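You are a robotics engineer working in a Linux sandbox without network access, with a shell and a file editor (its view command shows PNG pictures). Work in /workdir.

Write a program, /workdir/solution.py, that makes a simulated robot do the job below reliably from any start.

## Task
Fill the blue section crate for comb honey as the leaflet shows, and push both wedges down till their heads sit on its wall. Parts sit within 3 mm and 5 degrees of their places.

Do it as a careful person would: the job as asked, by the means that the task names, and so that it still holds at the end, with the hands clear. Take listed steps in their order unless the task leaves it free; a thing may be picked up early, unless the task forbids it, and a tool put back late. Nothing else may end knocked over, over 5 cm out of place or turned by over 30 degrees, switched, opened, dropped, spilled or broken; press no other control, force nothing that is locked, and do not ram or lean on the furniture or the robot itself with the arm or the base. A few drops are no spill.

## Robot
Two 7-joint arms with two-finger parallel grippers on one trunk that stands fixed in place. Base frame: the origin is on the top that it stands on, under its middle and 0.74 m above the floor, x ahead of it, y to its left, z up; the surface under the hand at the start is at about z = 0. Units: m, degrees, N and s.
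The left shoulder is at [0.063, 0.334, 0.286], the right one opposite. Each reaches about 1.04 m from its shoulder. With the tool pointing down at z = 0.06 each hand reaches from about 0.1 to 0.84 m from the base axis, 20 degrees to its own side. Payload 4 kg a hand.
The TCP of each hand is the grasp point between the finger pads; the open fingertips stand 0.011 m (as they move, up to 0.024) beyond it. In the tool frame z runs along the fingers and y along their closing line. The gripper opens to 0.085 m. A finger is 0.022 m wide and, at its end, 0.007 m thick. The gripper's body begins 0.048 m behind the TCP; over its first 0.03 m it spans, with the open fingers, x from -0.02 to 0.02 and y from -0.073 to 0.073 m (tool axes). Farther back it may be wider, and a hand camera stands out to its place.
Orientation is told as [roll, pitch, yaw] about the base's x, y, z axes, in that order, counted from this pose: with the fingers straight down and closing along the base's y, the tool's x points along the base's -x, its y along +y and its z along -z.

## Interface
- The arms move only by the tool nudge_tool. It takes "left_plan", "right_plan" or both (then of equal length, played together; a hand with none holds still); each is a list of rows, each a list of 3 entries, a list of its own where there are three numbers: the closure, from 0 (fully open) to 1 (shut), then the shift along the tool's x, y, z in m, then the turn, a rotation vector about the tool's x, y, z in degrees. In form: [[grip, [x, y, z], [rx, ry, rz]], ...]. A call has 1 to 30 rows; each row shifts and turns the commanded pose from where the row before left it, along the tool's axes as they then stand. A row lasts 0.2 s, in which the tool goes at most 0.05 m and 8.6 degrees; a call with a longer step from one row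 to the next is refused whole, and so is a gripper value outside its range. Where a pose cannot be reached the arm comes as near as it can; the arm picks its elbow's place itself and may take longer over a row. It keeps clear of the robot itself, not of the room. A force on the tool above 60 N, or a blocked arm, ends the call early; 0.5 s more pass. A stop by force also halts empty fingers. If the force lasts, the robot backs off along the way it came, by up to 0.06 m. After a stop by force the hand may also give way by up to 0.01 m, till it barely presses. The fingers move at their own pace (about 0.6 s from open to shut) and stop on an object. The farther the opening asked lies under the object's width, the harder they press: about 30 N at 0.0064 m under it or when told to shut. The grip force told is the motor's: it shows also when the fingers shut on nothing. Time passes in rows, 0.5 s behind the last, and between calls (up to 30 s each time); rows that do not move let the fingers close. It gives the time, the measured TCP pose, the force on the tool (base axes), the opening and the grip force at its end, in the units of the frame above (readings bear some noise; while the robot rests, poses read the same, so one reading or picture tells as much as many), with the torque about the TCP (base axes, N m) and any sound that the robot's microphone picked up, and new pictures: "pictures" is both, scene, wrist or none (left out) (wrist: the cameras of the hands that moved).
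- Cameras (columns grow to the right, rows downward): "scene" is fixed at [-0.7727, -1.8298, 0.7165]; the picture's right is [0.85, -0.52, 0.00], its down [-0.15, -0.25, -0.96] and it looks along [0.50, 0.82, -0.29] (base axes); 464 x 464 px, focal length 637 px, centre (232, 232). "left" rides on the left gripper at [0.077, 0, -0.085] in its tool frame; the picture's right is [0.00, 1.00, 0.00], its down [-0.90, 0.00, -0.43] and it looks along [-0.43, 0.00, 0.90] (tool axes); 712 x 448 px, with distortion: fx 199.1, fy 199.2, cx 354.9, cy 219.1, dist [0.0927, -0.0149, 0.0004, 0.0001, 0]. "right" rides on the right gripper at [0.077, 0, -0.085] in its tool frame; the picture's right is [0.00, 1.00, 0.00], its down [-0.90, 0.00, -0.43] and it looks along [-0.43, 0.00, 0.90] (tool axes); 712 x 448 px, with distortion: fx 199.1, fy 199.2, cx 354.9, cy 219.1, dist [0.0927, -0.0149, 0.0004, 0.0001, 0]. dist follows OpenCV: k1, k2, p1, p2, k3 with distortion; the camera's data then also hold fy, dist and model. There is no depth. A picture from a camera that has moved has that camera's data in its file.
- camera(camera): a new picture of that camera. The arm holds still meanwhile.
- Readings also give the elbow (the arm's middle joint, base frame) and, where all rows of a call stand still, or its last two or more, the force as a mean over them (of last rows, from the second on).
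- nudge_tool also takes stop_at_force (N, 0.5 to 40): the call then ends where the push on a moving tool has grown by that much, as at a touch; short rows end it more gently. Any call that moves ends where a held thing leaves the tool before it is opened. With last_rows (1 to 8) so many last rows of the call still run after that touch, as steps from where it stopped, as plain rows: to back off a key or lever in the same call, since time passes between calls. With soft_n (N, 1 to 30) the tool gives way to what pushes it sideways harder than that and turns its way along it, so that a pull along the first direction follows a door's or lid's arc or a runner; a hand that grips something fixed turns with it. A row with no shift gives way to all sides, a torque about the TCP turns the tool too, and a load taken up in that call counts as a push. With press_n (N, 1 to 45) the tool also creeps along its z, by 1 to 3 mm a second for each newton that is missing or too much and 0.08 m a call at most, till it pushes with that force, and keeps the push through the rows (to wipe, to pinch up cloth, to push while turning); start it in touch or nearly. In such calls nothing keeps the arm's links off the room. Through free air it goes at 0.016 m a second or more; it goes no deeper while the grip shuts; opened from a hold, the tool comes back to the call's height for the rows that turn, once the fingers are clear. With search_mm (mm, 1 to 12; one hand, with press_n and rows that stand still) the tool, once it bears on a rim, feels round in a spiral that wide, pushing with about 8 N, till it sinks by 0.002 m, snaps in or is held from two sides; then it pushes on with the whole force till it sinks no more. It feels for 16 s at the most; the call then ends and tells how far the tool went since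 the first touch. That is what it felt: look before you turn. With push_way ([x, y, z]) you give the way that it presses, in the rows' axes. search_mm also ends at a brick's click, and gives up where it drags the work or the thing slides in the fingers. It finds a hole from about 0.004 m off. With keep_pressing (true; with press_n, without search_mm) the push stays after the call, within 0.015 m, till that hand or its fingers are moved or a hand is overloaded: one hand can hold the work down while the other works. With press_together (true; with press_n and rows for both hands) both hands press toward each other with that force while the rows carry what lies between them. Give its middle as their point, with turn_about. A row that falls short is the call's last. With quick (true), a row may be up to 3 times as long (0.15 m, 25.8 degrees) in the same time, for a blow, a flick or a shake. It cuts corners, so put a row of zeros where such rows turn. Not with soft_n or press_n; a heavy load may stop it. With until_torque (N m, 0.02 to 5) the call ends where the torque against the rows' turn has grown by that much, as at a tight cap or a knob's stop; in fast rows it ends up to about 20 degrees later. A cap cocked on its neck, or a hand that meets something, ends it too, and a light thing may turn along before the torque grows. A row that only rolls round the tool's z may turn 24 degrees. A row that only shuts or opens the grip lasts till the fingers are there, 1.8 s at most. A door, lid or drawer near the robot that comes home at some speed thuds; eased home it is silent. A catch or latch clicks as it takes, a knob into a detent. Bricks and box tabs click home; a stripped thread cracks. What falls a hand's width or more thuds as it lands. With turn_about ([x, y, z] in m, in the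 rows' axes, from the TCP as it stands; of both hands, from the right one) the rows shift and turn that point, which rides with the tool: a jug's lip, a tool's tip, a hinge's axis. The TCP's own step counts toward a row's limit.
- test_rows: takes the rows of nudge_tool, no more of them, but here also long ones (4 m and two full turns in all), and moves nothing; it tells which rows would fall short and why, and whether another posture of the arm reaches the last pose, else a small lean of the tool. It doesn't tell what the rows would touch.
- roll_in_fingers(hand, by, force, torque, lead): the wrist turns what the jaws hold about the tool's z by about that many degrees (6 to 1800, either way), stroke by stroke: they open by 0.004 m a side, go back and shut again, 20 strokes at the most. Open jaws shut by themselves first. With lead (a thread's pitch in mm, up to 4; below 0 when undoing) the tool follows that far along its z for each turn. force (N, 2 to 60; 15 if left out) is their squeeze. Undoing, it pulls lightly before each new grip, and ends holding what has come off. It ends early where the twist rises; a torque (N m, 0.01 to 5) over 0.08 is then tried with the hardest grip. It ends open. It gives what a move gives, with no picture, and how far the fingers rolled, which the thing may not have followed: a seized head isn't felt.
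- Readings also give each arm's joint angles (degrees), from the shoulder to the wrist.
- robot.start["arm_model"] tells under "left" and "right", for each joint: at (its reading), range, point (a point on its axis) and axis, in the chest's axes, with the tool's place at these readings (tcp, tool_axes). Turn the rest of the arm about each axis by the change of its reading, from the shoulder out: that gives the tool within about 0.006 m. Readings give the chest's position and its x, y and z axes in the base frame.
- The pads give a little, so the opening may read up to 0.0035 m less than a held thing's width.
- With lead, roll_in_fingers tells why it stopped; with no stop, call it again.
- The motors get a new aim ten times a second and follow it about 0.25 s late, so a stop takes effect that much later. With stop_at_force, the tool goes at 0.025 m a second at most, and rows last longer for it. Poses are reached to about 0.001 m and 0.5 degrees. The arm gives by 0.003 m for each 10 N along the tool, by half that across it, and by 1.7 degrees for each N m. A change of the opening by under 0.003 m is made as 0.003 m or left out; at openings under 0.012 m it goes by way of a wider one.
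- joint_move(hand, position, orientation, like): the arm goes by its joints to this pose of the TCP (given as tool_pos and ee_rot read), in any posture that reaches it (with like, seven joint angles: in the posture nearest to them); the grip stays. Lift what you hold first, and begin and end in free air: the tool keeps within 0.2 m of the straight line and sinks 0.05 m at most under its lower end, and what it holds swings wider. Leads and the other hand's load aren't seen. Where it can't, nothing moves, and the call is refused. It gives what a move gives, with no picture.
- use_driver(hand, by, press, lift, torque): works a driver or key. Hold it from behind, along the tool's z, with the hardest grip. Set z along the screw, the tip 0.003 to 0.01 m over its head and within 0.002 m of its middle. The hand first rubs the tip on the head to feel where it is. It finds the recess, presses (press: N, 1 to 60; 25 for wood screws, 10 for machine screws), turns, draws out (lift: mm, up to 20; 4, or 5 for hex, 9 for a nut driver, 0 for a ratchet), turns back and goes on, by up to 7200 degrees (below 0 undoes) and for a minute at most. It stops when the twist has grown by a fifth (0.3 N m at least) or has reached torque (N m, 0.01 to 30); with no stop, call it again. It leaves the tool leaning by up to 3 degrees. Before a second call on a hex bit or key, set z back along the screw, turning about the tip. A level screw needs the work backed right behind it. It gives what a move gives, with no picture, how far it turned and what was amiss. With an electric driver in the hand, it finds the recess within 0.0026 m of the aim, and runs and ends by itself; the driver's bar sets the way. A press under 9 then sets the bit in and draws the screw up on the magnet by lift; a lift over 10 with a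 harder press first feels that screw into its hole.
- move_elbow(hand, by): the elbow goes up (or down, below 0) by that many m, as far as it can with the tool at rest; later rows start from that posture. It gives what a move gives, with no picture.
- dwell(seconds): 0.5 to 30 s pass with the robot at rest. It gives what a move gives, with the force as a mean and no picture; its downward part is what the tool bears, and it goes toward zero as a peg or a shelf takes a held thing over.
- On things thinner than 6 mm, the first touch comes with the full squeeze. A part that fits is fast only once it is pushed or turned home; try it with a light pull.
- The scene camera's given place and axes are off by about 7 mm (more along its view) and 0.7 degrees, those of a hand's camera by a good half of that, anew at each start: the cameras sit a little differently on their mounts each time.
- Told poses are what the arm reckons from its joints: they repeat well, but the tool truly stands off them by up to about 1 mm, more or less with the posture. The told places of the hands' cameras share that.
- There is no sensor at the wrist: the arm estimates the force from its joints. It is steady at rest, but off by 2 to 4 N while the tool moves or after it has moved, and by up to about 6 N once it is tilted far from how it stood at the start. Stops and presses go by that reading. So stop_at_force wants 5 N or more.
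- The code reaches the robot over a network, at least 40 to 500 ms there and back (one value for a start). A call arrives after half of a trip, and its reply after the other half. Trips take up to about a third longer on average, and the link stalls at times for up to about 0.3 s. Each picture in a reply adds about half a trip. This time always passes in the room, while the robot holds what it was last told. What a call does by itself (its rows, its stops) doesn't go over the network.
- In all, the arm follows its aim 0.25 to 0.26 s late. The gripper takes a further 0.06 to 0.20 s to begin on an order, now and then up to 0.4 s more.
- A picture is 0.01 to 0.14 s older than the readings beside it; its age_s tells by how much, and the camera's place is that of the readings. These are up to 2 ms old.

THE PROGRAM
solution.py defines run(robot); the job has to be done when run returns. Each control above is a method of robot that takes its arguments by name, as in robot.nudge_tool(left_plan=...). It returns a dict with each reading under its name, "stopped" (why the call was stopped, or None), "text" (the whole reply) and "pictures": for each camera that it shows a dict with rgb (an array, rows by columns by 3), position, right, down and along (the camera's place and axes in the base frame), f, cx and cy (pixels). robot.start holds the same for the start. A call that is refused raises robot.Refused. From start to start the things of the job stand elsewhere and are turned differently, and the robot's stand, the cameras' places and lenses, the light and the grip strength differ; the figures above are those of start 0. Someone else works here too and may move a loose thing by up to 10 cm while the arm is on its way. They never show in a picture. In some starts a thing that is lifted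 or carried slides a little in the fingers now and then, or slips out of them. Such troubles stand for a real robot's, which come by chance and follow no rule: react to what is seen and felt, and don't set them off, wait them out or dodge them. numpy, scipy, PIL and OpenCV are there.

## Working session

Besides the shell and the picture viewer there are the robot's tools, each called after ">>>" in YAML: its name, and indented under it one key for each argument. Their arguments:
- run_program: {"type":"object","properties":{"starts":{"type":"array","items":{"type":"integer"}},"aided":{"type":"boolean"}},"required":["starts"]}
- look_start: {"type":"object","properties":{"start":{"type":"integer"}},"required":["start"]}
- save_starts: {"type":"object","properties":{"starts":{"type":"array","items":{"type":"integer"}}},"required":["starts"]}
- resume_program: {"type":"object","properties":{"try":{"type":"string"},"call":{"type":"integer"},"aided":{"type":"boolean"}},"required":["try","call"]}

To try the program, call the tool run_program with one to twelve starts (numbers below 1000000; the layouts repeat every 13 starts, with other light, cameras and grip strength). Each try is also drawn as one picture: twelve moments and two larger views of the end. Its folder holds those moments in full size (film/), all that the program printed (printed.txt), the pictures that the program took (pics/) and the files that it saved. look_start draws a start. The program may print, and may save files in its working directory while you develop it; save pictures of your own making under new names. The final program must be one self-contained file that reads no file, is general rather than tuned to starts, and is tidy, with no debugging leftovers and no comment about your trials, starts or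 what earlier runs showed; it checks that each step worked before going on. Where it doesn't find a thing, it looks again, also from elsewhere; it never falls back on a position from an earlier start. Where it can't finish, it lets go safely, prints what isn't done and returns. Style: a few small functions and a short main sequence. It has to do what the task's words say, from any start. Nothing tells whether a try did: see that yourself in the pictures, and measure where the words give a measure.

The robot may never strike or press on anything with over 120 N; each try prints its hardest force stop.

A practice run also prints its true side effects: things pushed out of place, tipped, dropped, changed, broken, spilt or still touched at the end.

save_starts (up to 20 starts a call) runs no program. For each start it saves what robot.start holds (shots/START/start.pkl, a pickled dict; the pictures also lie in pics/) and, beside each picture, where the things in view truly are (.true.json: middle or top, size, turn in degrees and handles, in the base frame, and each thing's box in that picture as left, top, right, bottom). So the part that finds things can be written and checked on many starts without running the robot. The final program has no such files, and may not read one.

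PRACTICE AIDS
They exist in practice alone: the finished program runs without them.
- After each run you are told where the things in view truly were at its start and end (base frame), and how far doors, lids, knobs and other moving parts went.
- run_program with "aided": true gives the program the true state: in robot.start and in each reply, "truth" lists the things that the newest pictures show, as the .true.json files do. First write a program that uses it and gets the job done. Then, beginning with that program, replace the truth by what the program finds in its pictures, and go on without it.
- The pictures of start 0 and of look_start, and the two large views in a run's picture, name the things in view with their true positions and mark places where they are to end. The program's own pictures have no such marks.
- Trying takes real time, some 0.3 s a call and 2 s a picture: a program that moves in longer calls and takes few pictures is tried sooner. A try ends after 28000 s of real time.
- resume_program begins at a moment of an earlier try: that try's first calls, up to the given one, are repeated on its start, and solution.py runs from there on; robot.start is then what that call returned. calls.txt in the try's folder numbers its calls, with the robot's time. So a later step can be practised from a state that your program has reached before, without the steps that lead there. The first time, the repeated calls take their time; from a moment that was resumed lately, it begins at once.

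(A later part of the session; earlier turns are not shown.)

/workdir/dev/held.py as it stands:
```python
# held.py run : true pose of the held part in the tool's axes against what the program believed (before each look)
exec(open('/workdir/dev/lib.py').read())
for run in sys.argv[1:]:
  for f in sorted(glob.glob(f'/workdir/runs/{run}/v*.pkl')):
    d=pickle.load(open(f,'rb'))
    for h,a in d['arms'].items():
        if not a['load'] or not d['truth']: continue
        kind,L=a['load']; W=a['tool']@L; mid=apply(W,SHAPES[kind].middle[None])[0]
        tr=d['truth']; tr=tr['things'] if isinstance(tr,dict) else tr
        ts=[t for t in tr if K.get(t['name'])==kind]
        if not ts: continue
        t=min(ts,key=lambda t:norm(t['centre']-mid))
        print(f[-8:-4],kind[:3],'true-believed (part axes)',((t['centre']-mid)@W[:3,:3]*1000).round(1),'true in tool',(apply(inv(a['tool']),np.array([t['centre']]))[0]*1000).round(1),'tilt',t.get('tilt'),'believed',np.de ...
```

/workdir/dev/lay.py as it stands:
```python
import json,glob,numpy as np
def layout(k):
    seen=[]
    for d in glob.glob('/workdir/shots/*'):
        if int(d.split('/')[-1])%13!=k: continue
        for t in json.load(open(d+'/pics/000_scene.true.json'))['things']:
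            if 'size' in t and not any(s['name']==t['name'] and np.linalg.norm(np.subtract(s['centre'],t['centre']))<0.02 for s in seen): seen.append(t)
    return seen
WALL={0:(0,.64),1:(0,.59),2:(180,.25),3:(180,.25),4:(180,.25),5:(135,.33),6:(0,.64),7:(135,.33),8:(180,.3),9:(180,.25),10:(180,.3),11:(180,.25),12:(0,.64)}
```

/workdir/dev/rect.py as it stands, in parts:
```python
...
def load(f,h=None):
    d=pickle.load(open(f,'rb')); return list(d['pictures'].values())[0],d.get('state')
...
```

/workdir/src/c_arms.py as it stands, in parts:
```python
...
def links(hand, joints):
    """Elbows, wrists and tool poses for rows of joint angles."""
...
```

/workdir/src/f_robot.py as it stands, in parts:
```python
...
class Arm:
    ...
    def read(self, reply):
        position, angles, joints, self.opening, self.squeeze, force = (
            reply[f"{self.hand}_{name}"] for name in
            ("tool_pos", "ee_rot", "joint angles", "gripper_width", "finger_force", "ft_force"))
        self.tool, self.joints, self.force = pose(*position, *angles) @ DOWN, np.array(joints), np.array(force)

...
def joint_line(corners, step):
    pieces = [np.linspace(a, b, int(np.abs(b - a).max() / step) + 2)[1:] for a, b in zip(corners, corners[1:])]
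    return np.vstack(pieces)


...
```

View /tmp/m.png

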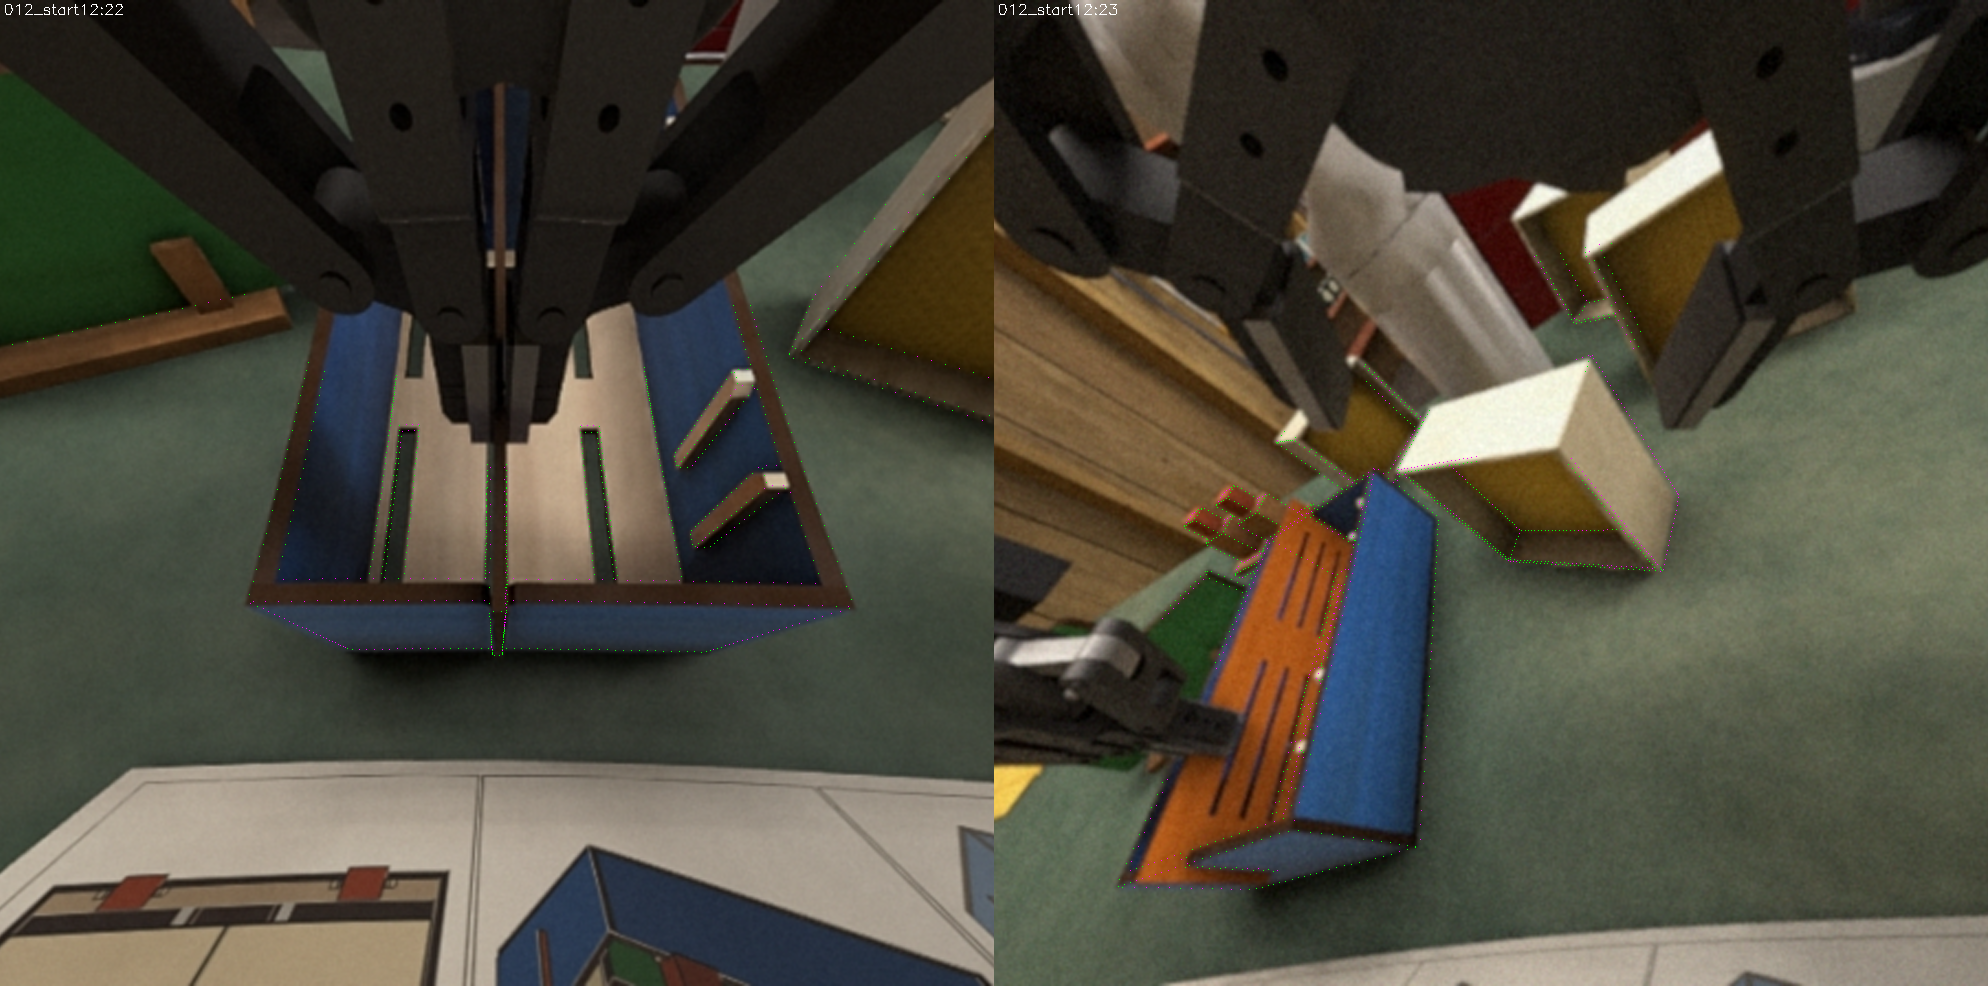

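```bash
cd /workdir && f() { grep -v travel runs/$1/log.txt | grep -v '  v[0-9]*+ cra [0-9.]* moved' | grep -v 'feel True' | cut -c1-170; }; f 012_start2 | grep -A200 'PLAN the follower'; echo; f 012_start5 | grep -A200 'PLAN a wedge'
```

```text
[572] PLAN the follower [ 0.    -0.044] left effort 2.6 part [0.128 0.807 0.011] grasp [0.    0.    0.141] z [ 0.  0. -1.] x [ 1. -0.  0.] real 687
[586]   grip 21.0 -> 21.1 0.0N
[594]   v94 fol 0.75 moved 0.5 -0.1 -0.4 -0.0 0.1 0.1
[600]   v95 fol 0.74 moved -0.4 0.1 -0.0 0.0 -0.0 -0.0
[605]   grip 2.0 -> 9.9 26.1N
[616]   grip 85.0 -> 85.3 0.0N
[627]   v96+ fol 0.76 at 0.9 -46.5 129.2 0.1 0.4 0.2 moved 0.3 0.0 -0.1 0.1 -0.1 -0.0 | cra 0.77 
[627]   misfit 3.1: -2.1 1.5 -0.8 0.1 0.4 0.2
[631]   v98+ fol 0.75 at 3.1 -48.8 129.6 -0.1 -0.1 0.1 moved -0.2 0.0 -0.1 0.2 -0.0 -0.0 | cra 0.77 
[631]   misfit 1.1: 0.1 -0.8 -0.4 -0.1 -0.1 0.1
[636]   STOP left stopped in row 7 (left hand): the force on the tool changed by as much as was asked; the commanded pose now lies on the row's line, as far along as the 
[636]   feel False off 6.2 1.1 -25.9 -0.2 -1.6 -0.1 F [ 1.4 -1.3 -0.3]
[637]   v100+ fol 0.79 at 3.1 -48.6 112.7 -0.3 -1.4 -0.0 moved -0.2 0.0 -0.3 0.0 0.0 -0.0 | cra 0.76 
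[637]   misfit 29.8: 1.5 -0.6 26.6 -0.3 1.6 -0.0
[643]   v102+ fol 0.81 at 4.1 -47.5 129.7 0.5 -0.5 0.1 moved 0.2 0.1 0.4 0.2 -0.0 -0.0 | cra 0.76 
[643]   misfit 1.7: 1.1 0.5 -0.3 0.5 -0.5 0.1
[647]   v104+ fol 0.76 at 2.0 -47.7 130.2 -0.1 0.4 0.0 moved 0.1 -0.0 -0.1 0.1 -0.0 -0.0 | cra 0.78 
[647]   misfit 1.4: -1.0 0.3 0.2 -0.1 0.4 0.0
[652]   STOP left stopped in row 7 (left hand): the force on the tool changed by as much as was asked; the commanded pose now lies on the row's line, as far along as the 
[652]   feel False off 6.7 -0.2 -26.2 -0.5 -1.7 0.1 F [-0.6 -1.  -1.8]
[653]   v106+ fol 0.78 at 3.4 -49.0 112.5 -0.5 -1.2 -0.0 moved -0.3 0.0 0.0 0.1 0.1 0.0 | cra 0.77 
[653]   misfit 30.1: 1.7 -1.0 26.4 -0.5 1.8 0.0
[658]   v108+ fol 0.79 at 3.4 -47.7 130.6 0.1 -0.4 -0.0 moved 0.9 0.0 0.4 0.1 -0.2 -0.0 | cra 0.77 
[658]   misfit 1.3: 0.4 0.3 0.6 0.1 -0.4 -0.0
[663]   v110+ fol 0.78 at 3.1 -47.8 130.1 0.4 0.1 -0.0 moved -0.1 -0.0 0.2 0.1 0.0 -0.0 | cra 0.77 
[663]   misfit 0.8: 0.1 0.2 0.1 0.4 0.1 -0.0
[667]   STOP left stopped in row 7 (left hand): the force on the tool changed by as much as was asked; the commanded pose now lies on the row's line, as far along as the 
[667]   feel False off 6.2 0.6 -27.0 0.2 -1.8 0.1 F [-0.3  0.1  0.5]
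[669]   v112+ fol 0.82 at 3.8 -47.4 113.0 0.0 -1.1 -0.1 moved -0.3 0.1 -0.2 0.1 0.1 0.0 | cra 0.76 
[669]   misfit 30.9: 2.2 0.6 27.0 0.0 1.9 -0.1
[673] TROUBLE the follower doesn't go in

[438] PLAN a wedge [-0.065 -0.06 ] left effort 0.3 part [0.635 0.373 0.009] grasp [0.    0.    0.087] z [ 0.  0. -1.] x [-0. -1.  0.] real 589
[446]   grip 35.0 -> 35.2 0.0N
[450]   v110 wed 0.77 moved 0.1 0.2 -0.3 0.0 -0.0 -0.5
[455]   v111 wed 0.77 moved 0.4 0.6 -0.8 0.1 -0.0 -1.1
[458]   grip 16.0 -> 24.0 32.2N
[467]   grip 85.0 -> 85.2 0.0N
[473]   v112+ wed 0.69 at -66.6 -56.4 118.6 0.5 0.3 -0.3 moved -0.1 -1.1 1.7 0.7 0.1 0.0 | cra 0.83 
[473]   misfit 2.2: -1.6 -0.2 -1.4 0.5 0.3 -0.3
[476]   v114+ wed 0.70 at -64.8 -55.9 119.6 0.5 -0.3 0.1 moved -0.2 0.2 -0.0 0.2 0.1 -0.0 | cra 0.82 
[476]   misfit 0.7: 0.2 0.3 -0.4 0.5 -0.3 0.1
[480]   v116+ wed 0.73 at -65.2 -55.9 88.5 -0.2 -0.1 0.1 moved -0.1 -0.0 0.7 -0.2 0.1 -0.0 | cra 0.83 
[480]   misfit 1.0: -0.2 0.3 0.5 -0.2 -0.1 0.1
[482]   v118+ wed 0.69 at -64.7 -56.0 79.4 0.5 -0.1 0.1 moved -0.2 0.3 -0.2 0.8 0.1 -0.0 | cra 0.83 
[482]   misfit 0.7: 0.3 0.2 0.4 0.5 -0.1 0.1
[486]   v120+ wed 0.65 at -65.1 -59.9 48.7 -3.0 -0.0 -0.4 moved -0.0 -1.0 -3.1 -3.0 -0.0 -0.0 | cra 0.83 
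[486]   misfit 5.2: -0.1 -1.0 -3.3 -3.0 -0.0 -0.4
[493]   v122+ wed 0.64 at -64.4 -56.8 123.1 2.3 0.2 0.0 moved -0.1 0.5 2.4 2.4 0.1 -0.0 | cra 0.83 
[493]   misfit 5.3: 0.6 -0.6 3.1 2.3 0.2 0.0
[495]   v124+ wed 0.64 at -65.1 -55.2 119.8 0.3 0.1 0.1 moved -0.1 0.0 -0.1 -0.0 0.1 0.0 | cra 0.83 
[495]   misfit 1.0: -0.1 1.0 -0.2 0.3 0.1 0.1
[499]   v126+ wed 0.72 at -65.0 -56.1 88.7 -0.5 -0.2 0.1 moved -0.1 0.1 0.8 -0.1 0.0 0.0 | cra 0.83 
[499]   misfit 1.2: -0.0 0.1 0.7 -0.5 -0.2 0.1
[502]   v128+ wed 0.68 at -65.2 -55.5 78.7 0.9 0.0 0.1 moved -0.1 0.3 -0.2 0.8 0.0 -0.0 | cra 0.83 
[502]   misfit 0.8: -0.2 0.7 -0.3 0.9 0.0 0.1
[506]   v130+ wed 0.68 at -65.1 -60.0 49.0 -2.9 -0.0 0.2 moved 0.0 -0.9 -2.9 -2.8 -0.0 0.0 | cra 0.83 
[506]   misfit 4.8: -0.1 -1.1 -3.0 -2.9 -0.0 0.2
[512]   v132+ wed 0.67 at -64.8 -56.6 121.9 2.1 0.1 -0.4 moved -0.1 0.4 2.2 2.1 0.1 -0.0 | cra 0.83 
[512]   misfit 4.2: 0.2 -0.4 1.9 2.1 0.1 -0.4
[515]   v134+ wed 0.68 at -65.0 -55.7 120.6 -0.5 0.2 0.2 moved -0.0 -0.3 0.2 -0.7 0.1 0.0 | cra 0.83 
[515]   misfit 1.4: 0.0 0.5 0.6 -0.5 0.2 0.2
[519]   v136+ wed 0.73 at -64.9 -55.3 89.1 0.8 -0.1 -0.3 moved -0.1 0.5 0.8 0.7 -0.0 0.0 | cra 0.84 
[519]   misfit 1.4: 0.1 0.9 1.1 0.8 -0.1 -0.3
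[522]   v138+ wed 0.66 at -64.9 -56.3 77.9 0.5 -0.2 0.2 moved -0.1 0.2 -0.6 0.6 -0.0 0.0 | cra 0.83 
[522]   misfit 1.5: 0.1 -0.1 -1.1 0.5 -0.2 0.2
[526]   v140+ wed 0.65 at -64.6 -59.6 49.2 -2.6 -0.1 0.2 moved -0.1 -1.0 -2.5 -2.6 -0.0 0.0 | cra 0.83 
[526]   misfit 4.6: 0.4 -0.7 -2.8 -2.6 -0.1 0.2
[531] TROUBLE the wedge doesn't go in
```

```bash
cd /workdir && for r in 012_start2 012_start5 012_start9; do echo $r; grep -E 'PLAN|misfit|STOP|TEXT|TROUBLE' runs/$r/log.txt | sed -E 's/ +misfit ([0-9.]+):.*/ \1/; s/^\[[0-9]+\] ([0-9.]+)$/\1/; s/(PLAN.*effort [0-9.]+).*/\n\1/; s/STOP.*/STOP/' | tr '\n' ' ' | sed 's/PLAN/\nPLAN/g'; echo; done; tail -3 runs/012_start9/log.txt | cut -c1-400
```

```text
012_start2
[81]  
PLAN the separator [0.    0.011] left effort 5.4 3.9 1.0 1.6 1.6 1.4 1.6 [170]  
PLAN a section of the back row [-0.054  0.037] left effort 7.8 19.0 1.7 0.9 0.8 1.0 1.4 [276]  
PLAN a section of the back row [0.054 0.037] left effort 2.3 6.2 1.3 1.3 1.1 1.2 2.9 [374]  
PLAN a section of the front row [-0.054 -0.015] right effort 5.1 2.0 0.9 1.4 1.5 2.0 0.8 [463]  
PLAN a section of the front row [ 0.054 -0.015] left effort 3.3 26.2 2.5 1.1 1.3 0.6 3.7 1.1 [572]  
PLAN the follower [ 0.    -0.044] left effort 2.6 3.1 1.1 [636]   STOP 29.8 1.7 1.4 [652]   STOP 30.1 1.3 0.8 [667]   STOP 30.9 [673] TROUBLE the follower doesn't go in 
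012_start5
[59]  
PLAN the separator [0.    0.011] left effort 2.7 3.2 1.3 2.1 1.3 1.3 3.3 3.5 [131]  
PLAN a section of the back row [0.054 0.037] left effort 0.3 2.3 0.9 0.4 1.0 1.5 0.9 [194]  
PLAN a section of the back row [-0.054  0.037] left effort 0.3 5.7 0.7 1.4 1.8 1.6 0.8 [254]  
PLAN a section of the front row [ 0.054 -0.015] left effort 3.6 3.1 1.0 1.5 1.2 1.3 0.9 [314]  
PLAN a section of the front row [-0.054 -0.015] left effort 2.9 5.0 1.5 1.1 1.1 1.6 0.8 [374]  
PLAN the follower [ 0.    -0.044] left effort 0.3 4.1 0.8 1.8 1.0 1.2 2.1 [438]  
PLAN a wedge [-0.065 -0.06 ] left effort 0.3 2.2 0.7 1.0 0.7 5.2 5.3 1.0 1.2 0.8 4.8 4.2 1.4 1.4 1.5 4.6 [531] TROUBLE the wedge doesn't go in 
012_start9
[57]  
PLAN the separator [0.    0.011] left effort 3.4 2.6 0.9 1.5 1.3 1.3 1.1 [126]  
PLAN a section of the back row [0.054 0.037] right effort 7.9 6.3 0.6 0.8 1.0 1.1 1.5 [207]  
PLAN a section of the back row [-0.054  0.037] right effort 3.3 7.4 1.0 0.7 1.4 1.4 1.7 [281]  
PLAN a section of the front row [ 0.054 -0.015] right effort 5.9 1.6 1.2 0.9 1.5 0.9 0.6 [355] TROUBLE no arm can bring a section of the front row in 
[353]   feel True off 0.5 0.6 0.1 -0.1 -0.1 0.0 F [ 1.3  1.2 -1.7]
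[355]   v74+ cra 0.80  | sep 0.76 at -1.6 6.5 12.2 -6.8 -0.7 -3.0  | sec 0.78 at 54.7 36.9 4.7 -0.4 0.1 -0.2  | sec 0.65 at -55.2 34.6 5.8 1.4 0.3 1.0  | sec 0.69 at 53.8 -15.6 4.3 -0.2 -0.1 -0.2 
[355] TROUBLE no arm can bring a section of the front row in
```

```bash
cd /workdir && python dev/held.py 012_start5 | grep wed | cut -c1-150 | awk 'NR%2' | head -8; f() { grep -v travel runs/$1/log.txt | grep -v '  v[0-9]*+ cra [0-9.]* moved [-0-9. ]*$' | grep -v 'feel True' | cut -c1-250; }; f 012_start2 | sed -n '/PLAN a section of the front row \[-0.054/,/PLAN the foll/p'; grep 'cra [0-9.]* moved' runs/012_start2/log.txt | awk '{ if ($6*$6+$7*$7>2) print }'; python dev/held.py 012_start2 | cut -c1-150 | awk 'NR%2' | awk '{print}' | sed -n '7,9p;24,34p'
```

```text
v112 wed true-believed (part axes) [ 0.3 -0.6  2.4] true in tool [ 0.1  0.1 44. ] tilt 1 believed 0.3 {'foot_top_z': [0.118, 0.201]}
v114 wed true-believed (part axes) [-0.   0.3  0.5] true in tool [ 0.8  0.2 44.1] tilt 1 believed 0.4 {'foot_top_z': [0.12, 0.202]}
v116 wed true-believed (part axes) [0.1 0.1 0.4] true in tool [ 1.   0.1 44.2] tilt 1 believed 0.1 {'foot_top_z': [0.088, 0.17]}
v118 wed true-believed (part axes) [-0.4  0.5 -0.2] true in tool [ 0.5  0.7 44.1] tilt 1 believed 0.3 {'foot_top_z': [0.079, 0.161]}
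v120 wed true-believed (part axes) [ 0.3  0.4 -0.5] true in tool [ 0.8 -0.  44.4] tilt 2 believed 0.1 {'foot_top_z': [0.051, 0.133]}
v122 wed true-believed (part axes) [ 0.3 -0.6  2.6] true in tool [ 0.5 -0.3 44.4] tilt 2 believed 0.1 {'foot_top_z': [0.123, 0.206]}
v124 wed true-believed (part axes) [-0.2  0.5  0.3] true in tool [ 0.7  0.3 44.3] tilt 1 believed 0.4 {'foot_top_z': [0.12, 0.202]}
v126 wed true-believed (part axes) [0.3 0.5 0.3] true in tool [ 0.6 -0.1 44.4] tilt 1 believed 0.4 {'foot_top_z': [0.088, 0.17]}
[374] PLAN a section of the front row [-0.054 -0.015] right effort 5.1 part [0.196 0.231 0.001] grasp [-0.01   0.     0.114] z [ 0.5    0.    -0.866] x [ 0.866 -0.     0.5  ] real 464
[388]   grip 59.0 -> 59.2 0.0N
[394]   v60 sec 0.79 moved -0.2 -0.1 -0.1 0.0 -0.0 0.3
[401]   v61 sec 0.81 moved 0.2 0.1 -0.3 -0.0 -0.0 -0.2
[407]   grip 40.0 -> 48.0 37.6N
[416]   grip 85.0 -> 85.3 0.0N
[421]   swing left [-66.  34.  42. 116. -36. 102. -51.] -> [-96.  29.  -0. 115. -30.  90. -70.]
[425]   v62+ sec 0.71 at -50.6 -32.7 126.2 8.2 -0.0 0.1 moved 0.8 0.1 0.4 0.2 -0.2 0.1 | cra 0.77 
[425]   misfit 2.0: 0.4 -1.2 1.0 0.2 -0.0 0.1
[430]   v64+ sec 0.70 at -51.7 -31.4 125.6 7.9 0.3 0.0 moved -0.1 0.2 -0.2 0.3 -0.1 0.1 | cra 0.78 
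[430]   misfit 0.9: -0.7 0.1 0.2 -0.1 0.3 0.0
[437]   v66+ sec 0.66 at -50.7 -25.1 85.5 8.0 0.4 -0.0 moved -0.9 -0.0 -0.1 -0.1 0.3 0.0 | cra 0.81 
[437]   misfit 1.4: 0.3 0.7 -0.4 0.0 0.4 -0.1
[442]   v68+ sec 0.71 at -51.3 -25.0 70.4 7.7 -0.0 0.0 moved -0.3 -0.1 -0.1 -0.0 0.1 -0.0 | cra 0.81 
[442]   misfit 1.5: -0.3 -1.3 -0.4 -0.3 -0.0 0.0
[450]   v70+ sec 0.74 at -51.7 -15.0 12.8 7.6 -0.0 0.0 moved -0.1 -0.0 -0.0 -0.1 -0.1 0.0 | cra 0.81 
[450]   misfit 2.0: 1.0 0.6 -0.9 -0.4 -0.0 0.0
[454]   v72+ sec 0.76 at -54.8 -15.0 9.0 8.1 0.2 0.0 moved -0.1 0.0 0.0 -0.1 0.0 0.1 | cra 0.81 
[454]   misfit 0.8: 0.2 0.1 0.4 0.1 0.2 0.0
[458]   grip 53.0 -> 53.6 0.1N
[463]   v74+ cra 0.80  | sep 0.65 at -1.5 9.3 13.0 5.8 0.7 3.5  | sec 0.70 at -55.7 37.0 4.7 -0.2 0.4 -0.0  | sec 0.73 at 53.1 35.3 4.3 -0.6 0.2 -0.1  | sec 0.76 at -54.6 -7.5 3.2 3.6 0.1 -0.1 
[463] PLAN a section of the front row [ 0.054 -0.015] left effort 3.3 part [0.35  0.272 0.   ] grasp [0.    0.    0.111] z [ 0.  0. -1.] x [-1.  0.  0.] real 562
[478]   grip 59.0 -> 59.2 0.1N
[487]   v76 sec 0.81 moved -0.5 0.3 0.3 -0.0 -0.0 0.1
[494]   v77 sec 0.82 moved 0.6 0.0 -0.4 0.0 -0.1 -0.1
[499]   grip 40.0 -> 47.6 37.9N
[507]   swing left [-100.   29.  -88.  115.   32.   76.   88.] -> [-37.   5.   0. 116.   5.  65. 124.]
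[515]   grip 85.0 -> 85.3 0.1N
[526]   v78+ sec 0.41 at 48.7 -34.0 126.7 7.5 11.8 3.6 moved -22.4 -1.0 1.4 -0.2 12.0 0.3 | cra 0.73 
[526]   v78+ sec 0.74 at 43.3 -37.8 128.7 5.3 16.6 4.1 moved -14.7 -2.2 0.5 -2.4 8.8 0.3 | cra 0.75 
[526]   misfit 26.2: -14.2 -5.9 4.1 -2.7 16.8 2.9
[533]   v80+ sec 0.80 at 57.2 -30.5 123.3 8.0 0.0 -0.2 moved -6.2 -2.3 -0.9 -2.4 -0.3 0.1 | cra 0.75 
[533]   misfit 2.5: -0.3 0.6 -2.3 0.0 -0.0 -0.2
[538]   v82+ sec 0.78 at 57.3 -31.9 125.6 8.2 -0.0 0.2 moved -0.3 -2.2 0.2 -2.4 -0.1 0.1 | cra 0.75 
[538]   misfit 1.1: -0.2 -0.4 0.2 0.2 -0.0 0.2
[544]   v84+ sec 0.74 at 57.0 -25.5 85.9 7.7 0.2 -0.3 moved -0.0 -2.3 -0.2 -2.4 -0.1 0.2 | cra 0.74 
[544]   misfit 1.3: -0.5 0.3 0.0 -0.3 0.2 -0.3
[550]   v86+ sec 0.73 at 53.4 -23.6 70.9 8.2 0.0 0.3 moved -0.3 -2.1 -0.1 -2.3 0.0 0.1 | cra 0.75 
[550]   misfit 0.6: 0.1 0.1 -0.1 0.2 0.1 0.3
[558]   v88+ sec 0.58 at 52.1 -13.4 14.5 10.1 0.1 0.0 moved -2.1 -0.8 0.9 -0.5 0.1 0.3 | cra 0.78 
[558]   v88+ sec 0.58 at 51.9 -13.3 14.7 10.2 0.2 0.0 moved 11.4 -0.7 1.6 -0.4 -7.8 0.3 | cra 0.78 
[558]   v88+ sec 0.58 at 52.3 -13.5 13.5 10.3 0.0 0.1 moved -15.5 -0.8 1.5 -0.3 8.0 0.4 | cra 0.78 
[558]   v88+ sec 0.34 at 15.5 -12.7 17.5 10.5 25.1 2.1 moved -3.7 -0.2 -3.2 -0.0 5.2 0.0 | cra 0.77 
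[558]   v88+ sec 0.36 at 68.5 -14.0 23.6 10.7 -11.6 -1.3 moved -16.8 -0.2 10.7 0.2 8.4 0.0 | cra 0.77 
[558]   v88+ sec 0.31 at -2.3 -13.8 25.5 10.4 38.6 3.5 moved 3.8 -0.1 -4.4 -0.0 3.7 0.2 | cra 0.77 
[558]   v88+ sec 0.29 at 94.8 -18.8 46.7 10.5 -29.6 -3.1 moved -4.0 -0.3 22.5 0.1 5.4 -0.0 | cra 0.76 
[558]   misfit 3.7: -2.0 2.5 0.8 2.2 0.2 -0.0
[563]   v90+ sec 0.64 at 54.8 -15.0 8.2 7.8 -0.2 -0.3 moved 1.5 -0.6 -1.2 -0.4 -0.5 0.0 | cra 0.79 
[563]   misfit 1.1: 0.6 -0.1 -0.4 -0.2 -0.3 -0.3
[566]   grip 53.0 -> 53.2 0.1N
[572]   v92+ cra 0.77  | sep 0.14 at -1.1 9.0 13.5 5.8 0.9 3.5  | sec 0.66 at -53.3 37.2 4.9 0.3 -0.2 -0.2  | sec 0.72 at 54.0 36.1 4.9 -0.2 -0.5 -0.4  | sec 0.80 at -54.8 -12.7 4.4 0.8 -0.0 -0.1  | sec 0.83 at 54.6 -19.8 4.8 0.5 -0.0 -0.1 
[572] PLAN the follower [ 0.    -0.044] left effort 2.6 part [0.128 0.807 0.011] grasp [0.    0.    0.141] z [ 0.  0. -1.] x [ 1. -0.  0.] real 687
[425]   v62+ cra 0.77 moved 1.2 0.8 -0.2 -0.0 0.0 -0.1
[526]   v78+ cra 0.66 moved -13.4 3.4 -1.4 -0.1 0.2 -1.8
[533]   v80+ cra 0.68 moved -5.4 -1.7 0.7 -0.0 -0.1 -0.5
v030 sec true-believed (part axes) [-5.5  0.4 -7.4] true in tool [-7.7 -0.1 81.8] tilt 8 believed 0.2 {'foot_top_z': [0.111, 0.233]}
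v032 sec true-believed (part axes) [-0.   0.3 -1. ] true in tool [-7.4  0.3 81.7] tilt 0 believed 0.3 {'foot_top_z': [0.125, 0.234]}
v034 sec true-believed (part axes) [-0.3 -0.5 -0.8] true in tool [-7.4 -0.3 81.4] tilt 0 believed 0.1 {'foot_top_z': [0.083, 0.191]}
v072 sec true-believed (part axes) [-0.7 -0.   0.2] true in tool [-20.8   0.1  56.9] tilt 9 believed 8.3 {'foot_top_z': [0.006, 0.12]}
v078 sec true-believed (part axes) [-13.6  -3.7   1.4] true in tool [13.8 -3.3 55.8] tilt 17 believed 8.0 {'foot_top_z': [0.112, 0.249]}
v080 sec true-believed (part axes) [-6.3 -1.3 -0.7] true in tool [12.9 -2.4 55.7] tilt 7 believed 7.9 {'foot_top_z': [0.12, 0.234]}
v082 sec true-believed (part axes) [-0.3 -0.3  0.1] true in tool [13.1 -3.3 55.6] tilt 7 believed 8.0 {'foot_top_z': [0.122, 0.236]}
v084 sec true-believed (part axes) [-0.3  0.1  0.1] true in tool [13.1 -2.7 55.2] tilt 7 believed 7.7 {'foot_top_z': [0.083, 0.196]}
v086 sec true-believed (part axes) [-0.6 -0.4  0.2] true in tool [13.3 -3.1 55.1] tilt 7 believed 8.0 {'foot_top_z': [0.068, 0.182]}
v088 sec true-believed (part axes) [-0.2 -0.7 -0.3] true in tool [13.2 -3.4 55.6] tilt 7 believed 8.1 {'foot_top_z': [0.01, 0.124]}
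v090 sec true-believed (part axes) [ 1.  -2.5 -2.2] true in tool [14.1 -3.5 55.9] tilt 5 believed 7.7 {'foot_top_z': [0.005, 0.118]}
v096 fol true-believed (part axes) [ 0.   0.5 -1.1] true in tool [-0.8 -0.4 74.9] tilt 0 believed 0.4 {'foot_top_z': [0.128, 0.265]}
v098 fol true-believed (part axes) [-0.1  0.8 -0.6] true in tool [-0.5 -0.5 74.4] tilt 0 believed 0.2 {'foot_top_z': [0.129, 0.265]}
v100 fol true-believed (part axes) [-0.2  0.5 -0.6] true in tool [-0.8 -0.3 74.6] tilt 1 believed 1.4 {'foot_top_z': [0.11, 0.25]}
```

```bash
cd /workdir && grep -E 'travel|swing|unreach|PLAN' runs/012_start2/log.txt | cut -c1-150 | tail -42; grep -hE 'swing|unreach' runs/012_start{5,9,12}/log.txt | cut -c1-250; grep -n joint_move runs/012_start2/calls.txt | cut -c1-300; python - <<'EOF'
exec(open('/workdir/dev/lib.py').read())
a=np.array([-100,29,-88,115,32,76,88.]);b=np.array([-37,5,0,116,5,65,124.])
e,w,T=links('left',joint_line([a,b],10)); print(np.c_[T[:,:3,3],T[:,:3,2],e])
EOF
```

```text
[23]   travel left [-30.   1.  -0. 111.   0.  68.   0.] off [22. -1. 22.  1. -0. -0.  1.]
[28]   travel left [-60.  21.  -0.  86.   0.  73.  -0.] off [ 23.   2.  34.   1. -13.   1.  12.]
[35]   travel left [ -0.   1.   0. 111.   0.  68.   0.] off [ 4. -0.  5.  0. -0. -0.  1.]
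[41]   swing left [-41. -18.  36. 127.  19.  50. -23.] -> [-90. -13.  -0. 126.   0.  47.   0.]
[45]   travel left [-90. -13.  -0. 126.   0.  47.   0.] off [ 3. -0.  3.  0.  1. -0. -1.]
[52]   travel left [ 30.   1.   0. 111.  -0.  68.   0.] off [-56.   4. -59.  -1.   5.   0.  -5.]
[60]   travel left [-90.  -1.  -0. 102.  -0.  80.   0.] off [ 7. -0.  7.  0.  0.  0. -0.]
[66]   travel right [ 60.   8.  -0. 107.  -0.  45.  -0.] off [-4.  0. -5. -0.  2.  0. -2.]
[71]   travel right [ 90.   8.  -0. 107.   0.  45.  -0.] off [-18.   1. -20.  -0.   5.  -0.  -5.]
[81]   travel right [-90.  -1.  -0. 102.  -0.  80.  -0.] off [70. -6. 64.  1.  6.  0. -7.]
[81] PLAN the separator [0.    0.011] left effort 5.4 part [0.178 0.804 0.011] grasp [0.064 0.    0.081] z [-0.174  0.    -0.985] x [ 0.985 -0.    -0.
[97]   travel left [-78.  45.   0.  59.  -1.  86.  -8.] off [ 2. -0.  4.  0. -2.  0.  2.]
[119]   travel left [-60.   7.  -0. 124.  -6.  58. -27.] off [ 1.  0.  1.  0.  0. -0.  0.]
[131]   travel right [ 47.  55.  -0.  62. -62.  82. -42.] off [-1. -0. -1.  0.  1. -1. -0.]
[170] PLAN a section of the back row [-0.054  0.037] left effort 7.8 part [0.054 0.167 0.   ] grasp [-0.053  0.     0.114] z [ 0.5    0.    -0.866] x 
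[191]   travel right [-90.  -1.  -0. 102.  -0.  80.  -0.] off [55. -3. 52.  1.  3.  0. -4.]
[197]   swing left [ 13.  19. -54. 119.  -4.  74. -38.] -> [ 56.  11.  -0. 120. -14.  76. -20.]
[201]   travel left [ 56.  11.  -0. 120. -14.  76. -20.] off [-2.  0. -1.  0.  0. -0. -0.]
[224]   travel left [-68.   8.   0. 120. -11.  80. -18.] off [50.  4. 59.  1. -5.  3. 13.]
[235]   travel right [ 58.  53.   0.  48. -19.  81. -15.] off [-3.  0. -8. -0.  6. -1. -3.]
[276] PLAN a section of the back row [0.054 0.037] left effort 2.3 part [0.344 0.485 0.001] grasp [0.004 0.    0.113] z [-0.174  0.    -0.985] x [-0.9
[293]   travel right [-90.  -1.  -0. 102.  -0.  80.  -0.] off [44. -2. 42.  1.  2.  0. -2.]
[301]   travel left [-35.  14.   0. 108.  -7.  66. 145.] off [ 5. -0.  6.  0. -2.  0.  3.]
[322]   travel left [-65.  -1.   0. 122.  -5.  68. 156.] off [19. -1. 19.  1.  0. -1. -0.]
[335]   travel right [ 50.  63.  -0.  40. -64.  84. -27.] off [ -6.   1. -19.  -0.  17.  -6.  -4.]
[374] PLAN a section of the front row [-0.054 -0.015] right effort 5.1 part [0.196 0.231 0.001] grasp [-0.01   0.     0.114] z [ 0.5    0.    -0.866] 
[386]   travel left [-90.  -1.  -0. 102.  -0.  80.   0.] off [35. -1. 34.  1.  1. -0. -1.]
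[393]   travel right [ 72.  23.  -0. 103. -19.  27.  32.] off [-10.   1. -13.  -0.  13.  -1. -11.]
[415]   travel right [ 67.  49.  -0.  52. -22.  55.  29.] off [ -5.   1. -12.   0.  11.  -2.  -5.]
[421]   swing left [-66.  34.  42. 116. -36. 102. -51.] -> [-96.  29.  -0. 115. -30.  90. -70.]
[424]   travel left [-96.  29.  -0. 115. -30.  90. -70.] off [ 2.  0.  3. -0. -0.  1.  1.]
[463] PLAN a section of the front row [ 0.054 -0.015] left effort 3.3 part [0.35  0.272 0.   ] grasp [0.    0.    0.111] z [ 0.  0. -1.] x [-1.  0.  0
[476]   travel right [-90.  -1.  -0. 102.  -0.  80.  -0.] off [49. -3. 47.  2.  3. -0. -3.]
[486]   travel left [ 11.   5.   0. 119.   0.  56.  35.] off [-53.   7. -61.  -2.  13.   1. -15.]
[507]   swing left [-100.   29.  -88.  115.   32.   76.   88.] -> [-37.   5.   0. 116.   5.  65. 124.]
[513]   travel left [-37.   5.   0. 116.   5.  65. 124.] off [-2.  0. -2. -0.  0. -0. -0.]
[525]   travel right [ 51.  60.   0.  40. -26.  68.   1.] off [ -3.   1. -12.  -1.  12.  -1.  -5.]
[572] PLAN the follower [ 0.    -0.044] left effort 2.6 part [0.128 0.807 0.011] grasp [0.    0.    0.141] z [ 0.  0. -1.] x [ 1. -0.  0.] real 687
[584]   travel right [-90.  -1.  -0. 102.  -0.  80.  -0.] off [41. -2. 40.  1.  2.  0. -2.]
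[592]   travel left [-82.  26.  -0.  82.   0.  73.  -4.] off [ 20.   2.  32.   1. -15.   2.  13.]
[614]   travel left [-30.  -8.  -0. 121.   0.  67. -58.] off [11. -0. 10.  0.  1.  0. -2.]
[625]   travel right [ 41.  64.  -0.  36. -63.  93. -24.] off [ -5.   2. -21.  -1.  19.  -5.  -4.]
[0]   swing left [  10.   12.   43.   97.   -8.   75. -145.] -> [-30.  -1.   0. 102.   0.  80.   0.]
[20]   swing left [-29.  -1.   1. 102.  -0.  80.   0.] -> [-30.   8.   0. 107.   0.  45.  -0.]
[24]   swing left [-29.   8.   2. 107.  -0.  46.   1.] -> [ -0.   8.   0. 107.   0.  45.   0.]
[36]   swing left [ 44.  23. -23.  85.   9.  74.  -8.] -> [-30.  -1.   0. 102.   0.  80.   0.]
[46]   swing right [-19.  17. -61. 105.  24.  48. -22.] -> [ 30.   8.   0. 107.  -0.  45.  -0.]
[71]   swing left [-20.  -2.  10. 102.   0.  80.   0.] -> [-20.  51.   0.  47.  -0.  82. 141.]
[248]   swing left [ 13.  36. -32. 124. -90.  58. -64.] -> [ 36.  31.   0. 125. -94.  76. -65.]
[295]   swing right [-118.   26.  -80.  118.    8.   63.  103.] -> [-58.   7.  -0. 120. -17.  67. 136.]
24:24 44.6 s joint_move
96:96 200.8 s joint_move
210:210 423.7 s joint_move
257:257 513.4 s joint_move
[[ 0.263  0.52   0.215 -0.213 -0.011 -0.977  0.05   0.516  0.663]
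 [ 0.258  0.515  0.208 -0.26  -0.023 -0.965  0.072  0.499  0.671]
 [ 0.254  0.511  0.204 -0.291 -0.028 -0.956  0.089  0.478  0.679]
 [ 0.252  0.509  0.203 -0.304 -0.028 -0.952  0.101  0.456  0.685]
 [ 0.251  0.508  0.206 -0.3   -0.025 -0.953  0.108  0.433  0.691]
 [ 0.252  0.509  0.21  -0.281 -0.019 -0.96   0.11   0.41   0.696]
 [ 0.255  0.51   0.217 -0.245 -0.012 -0.97   0.108  0.389  0.7  ]
 [ 0.259  0.512  0.226 -0.194 -0.005 -0.981  0.1    0.369  0.703]
 [ 0.264  0.515  0.236 -0.13   0.001 -0.992  0.089  0.352  0.705]]
```

```bash
cd /workdir && python - <<'EOF'
import pickle
d=pickle.load(open('runs/012_start5/v120.pkl','rb'))
t=d['truth']; print(type(t)); 
for x in (t['things'] if isinstance(t,dict) else t): print(x)
EOF
sed -n 1,12p runs/012_start5/calls.txt | cut -c1-200
```

```text
<class 'list'>
{'name': 'section crate', 'centre': [0.588, 0.178, 0.038], 'size': [0.228, 0.133, 0.075], 'yaw': 44.0, 'tilt': 0, 'foot_top_z': [0.0, 0.075]}
{'name': 'slotted separator', 'centre': [0.58, 0.186, 0.051], 'size': [0.236, 0.003, 0.074], 'yaw': 44.0, 'tilt': 0, 'foot_top_z': [0.014, 0.088]}
{'name': 'honey section', 'centre': [0.637, 0.206, 0.059], 'size': [0.108, 0.048, 0.108], 'yaw': 44.0, 'tilt': 0, 'foot_top_z': [0.005, 0.113]}
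{'name': 'honey section', 'centre': [0.601, 0.242, 0.059], 'size': [0.108, 0.048, 0.108], 'yaw': -136.0, 'tilt': 0, 'foot_top_z': [0.005, 0.113]}
{'name': 'honey section', 'centre': [0.522, 0.166, 0.059], 'size': [0.108, 0.048, 0.108], 'yaw': 44.0, 'tilt': 0, 'foot_top_z': [0.005, 0.113]}
{'name': 'honey section', 'centre': [0.558, 0.129, 0.059], 'size': [0.108, 0.048, 0.108], 'yaw': 44.0, 'tilt': 0, 'foot_top_z': [0.005, 0.113]}
{'name': 'follower board', 'centre': [0.618, 0.147, 0.073], 'size': [0.216, 0.01, 0.135], 'yaw': 44.0, 'tilt': 0, 'foot_top_z': [0.005, 0.14]}
{'name': 'wedge', 'centre': [0.582, 0.09, 0.092], 'size': [0.024, 0.02, 0.082], 'yaw': 44.0, 'tilt': 2, 'foot_top_z': [0.051, 0.133]}
{'name': 'wedge', 'centre': [0.696, 0.408, 0.051], 'size': [0.024, 0.02, 0.082], 'yaw': 30.0, 'tilt': 0, 'foot_top_z': [0.01, 0.092]}
{'name': 'wedge rack', 'centre': [0.667, 0.388, 0.03], 'size': [0.13, 0.06, 0.06], 'yaw': 30.0, 'tilt': 0, 'foot_top_z': [0.0, 0.06]}
{'name': 'scrap tray', 'centre': [0.12, -0.198, 0.015], 'size': [0.13, 0.13, 0.03], 'yaw': 45.0, 'tilt': 0, 'foot_top_z': [0.0, 0.03]}
{'name': 'board rack', 'centre': [0.606, 0.51, 0.021], 'size': [0.16, 0.1, 0.042], 'yaw': 59.0, 'tilt': 0, 'foot_top_z': [0.0, 0.042]}
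1 8.6 s joint_move
2 9.7 s dwell
3 9.8 s camera
4 10.1 s test_rows
5 16.6 s nudge_tool
6 18.6 s nudge_tool
7 19.7 s dwell
8 19.8 s camera
9 22.6 s joint_move
10 23.7 s dwell
11 23.8 s camera
12 26.1 s joint_move
```

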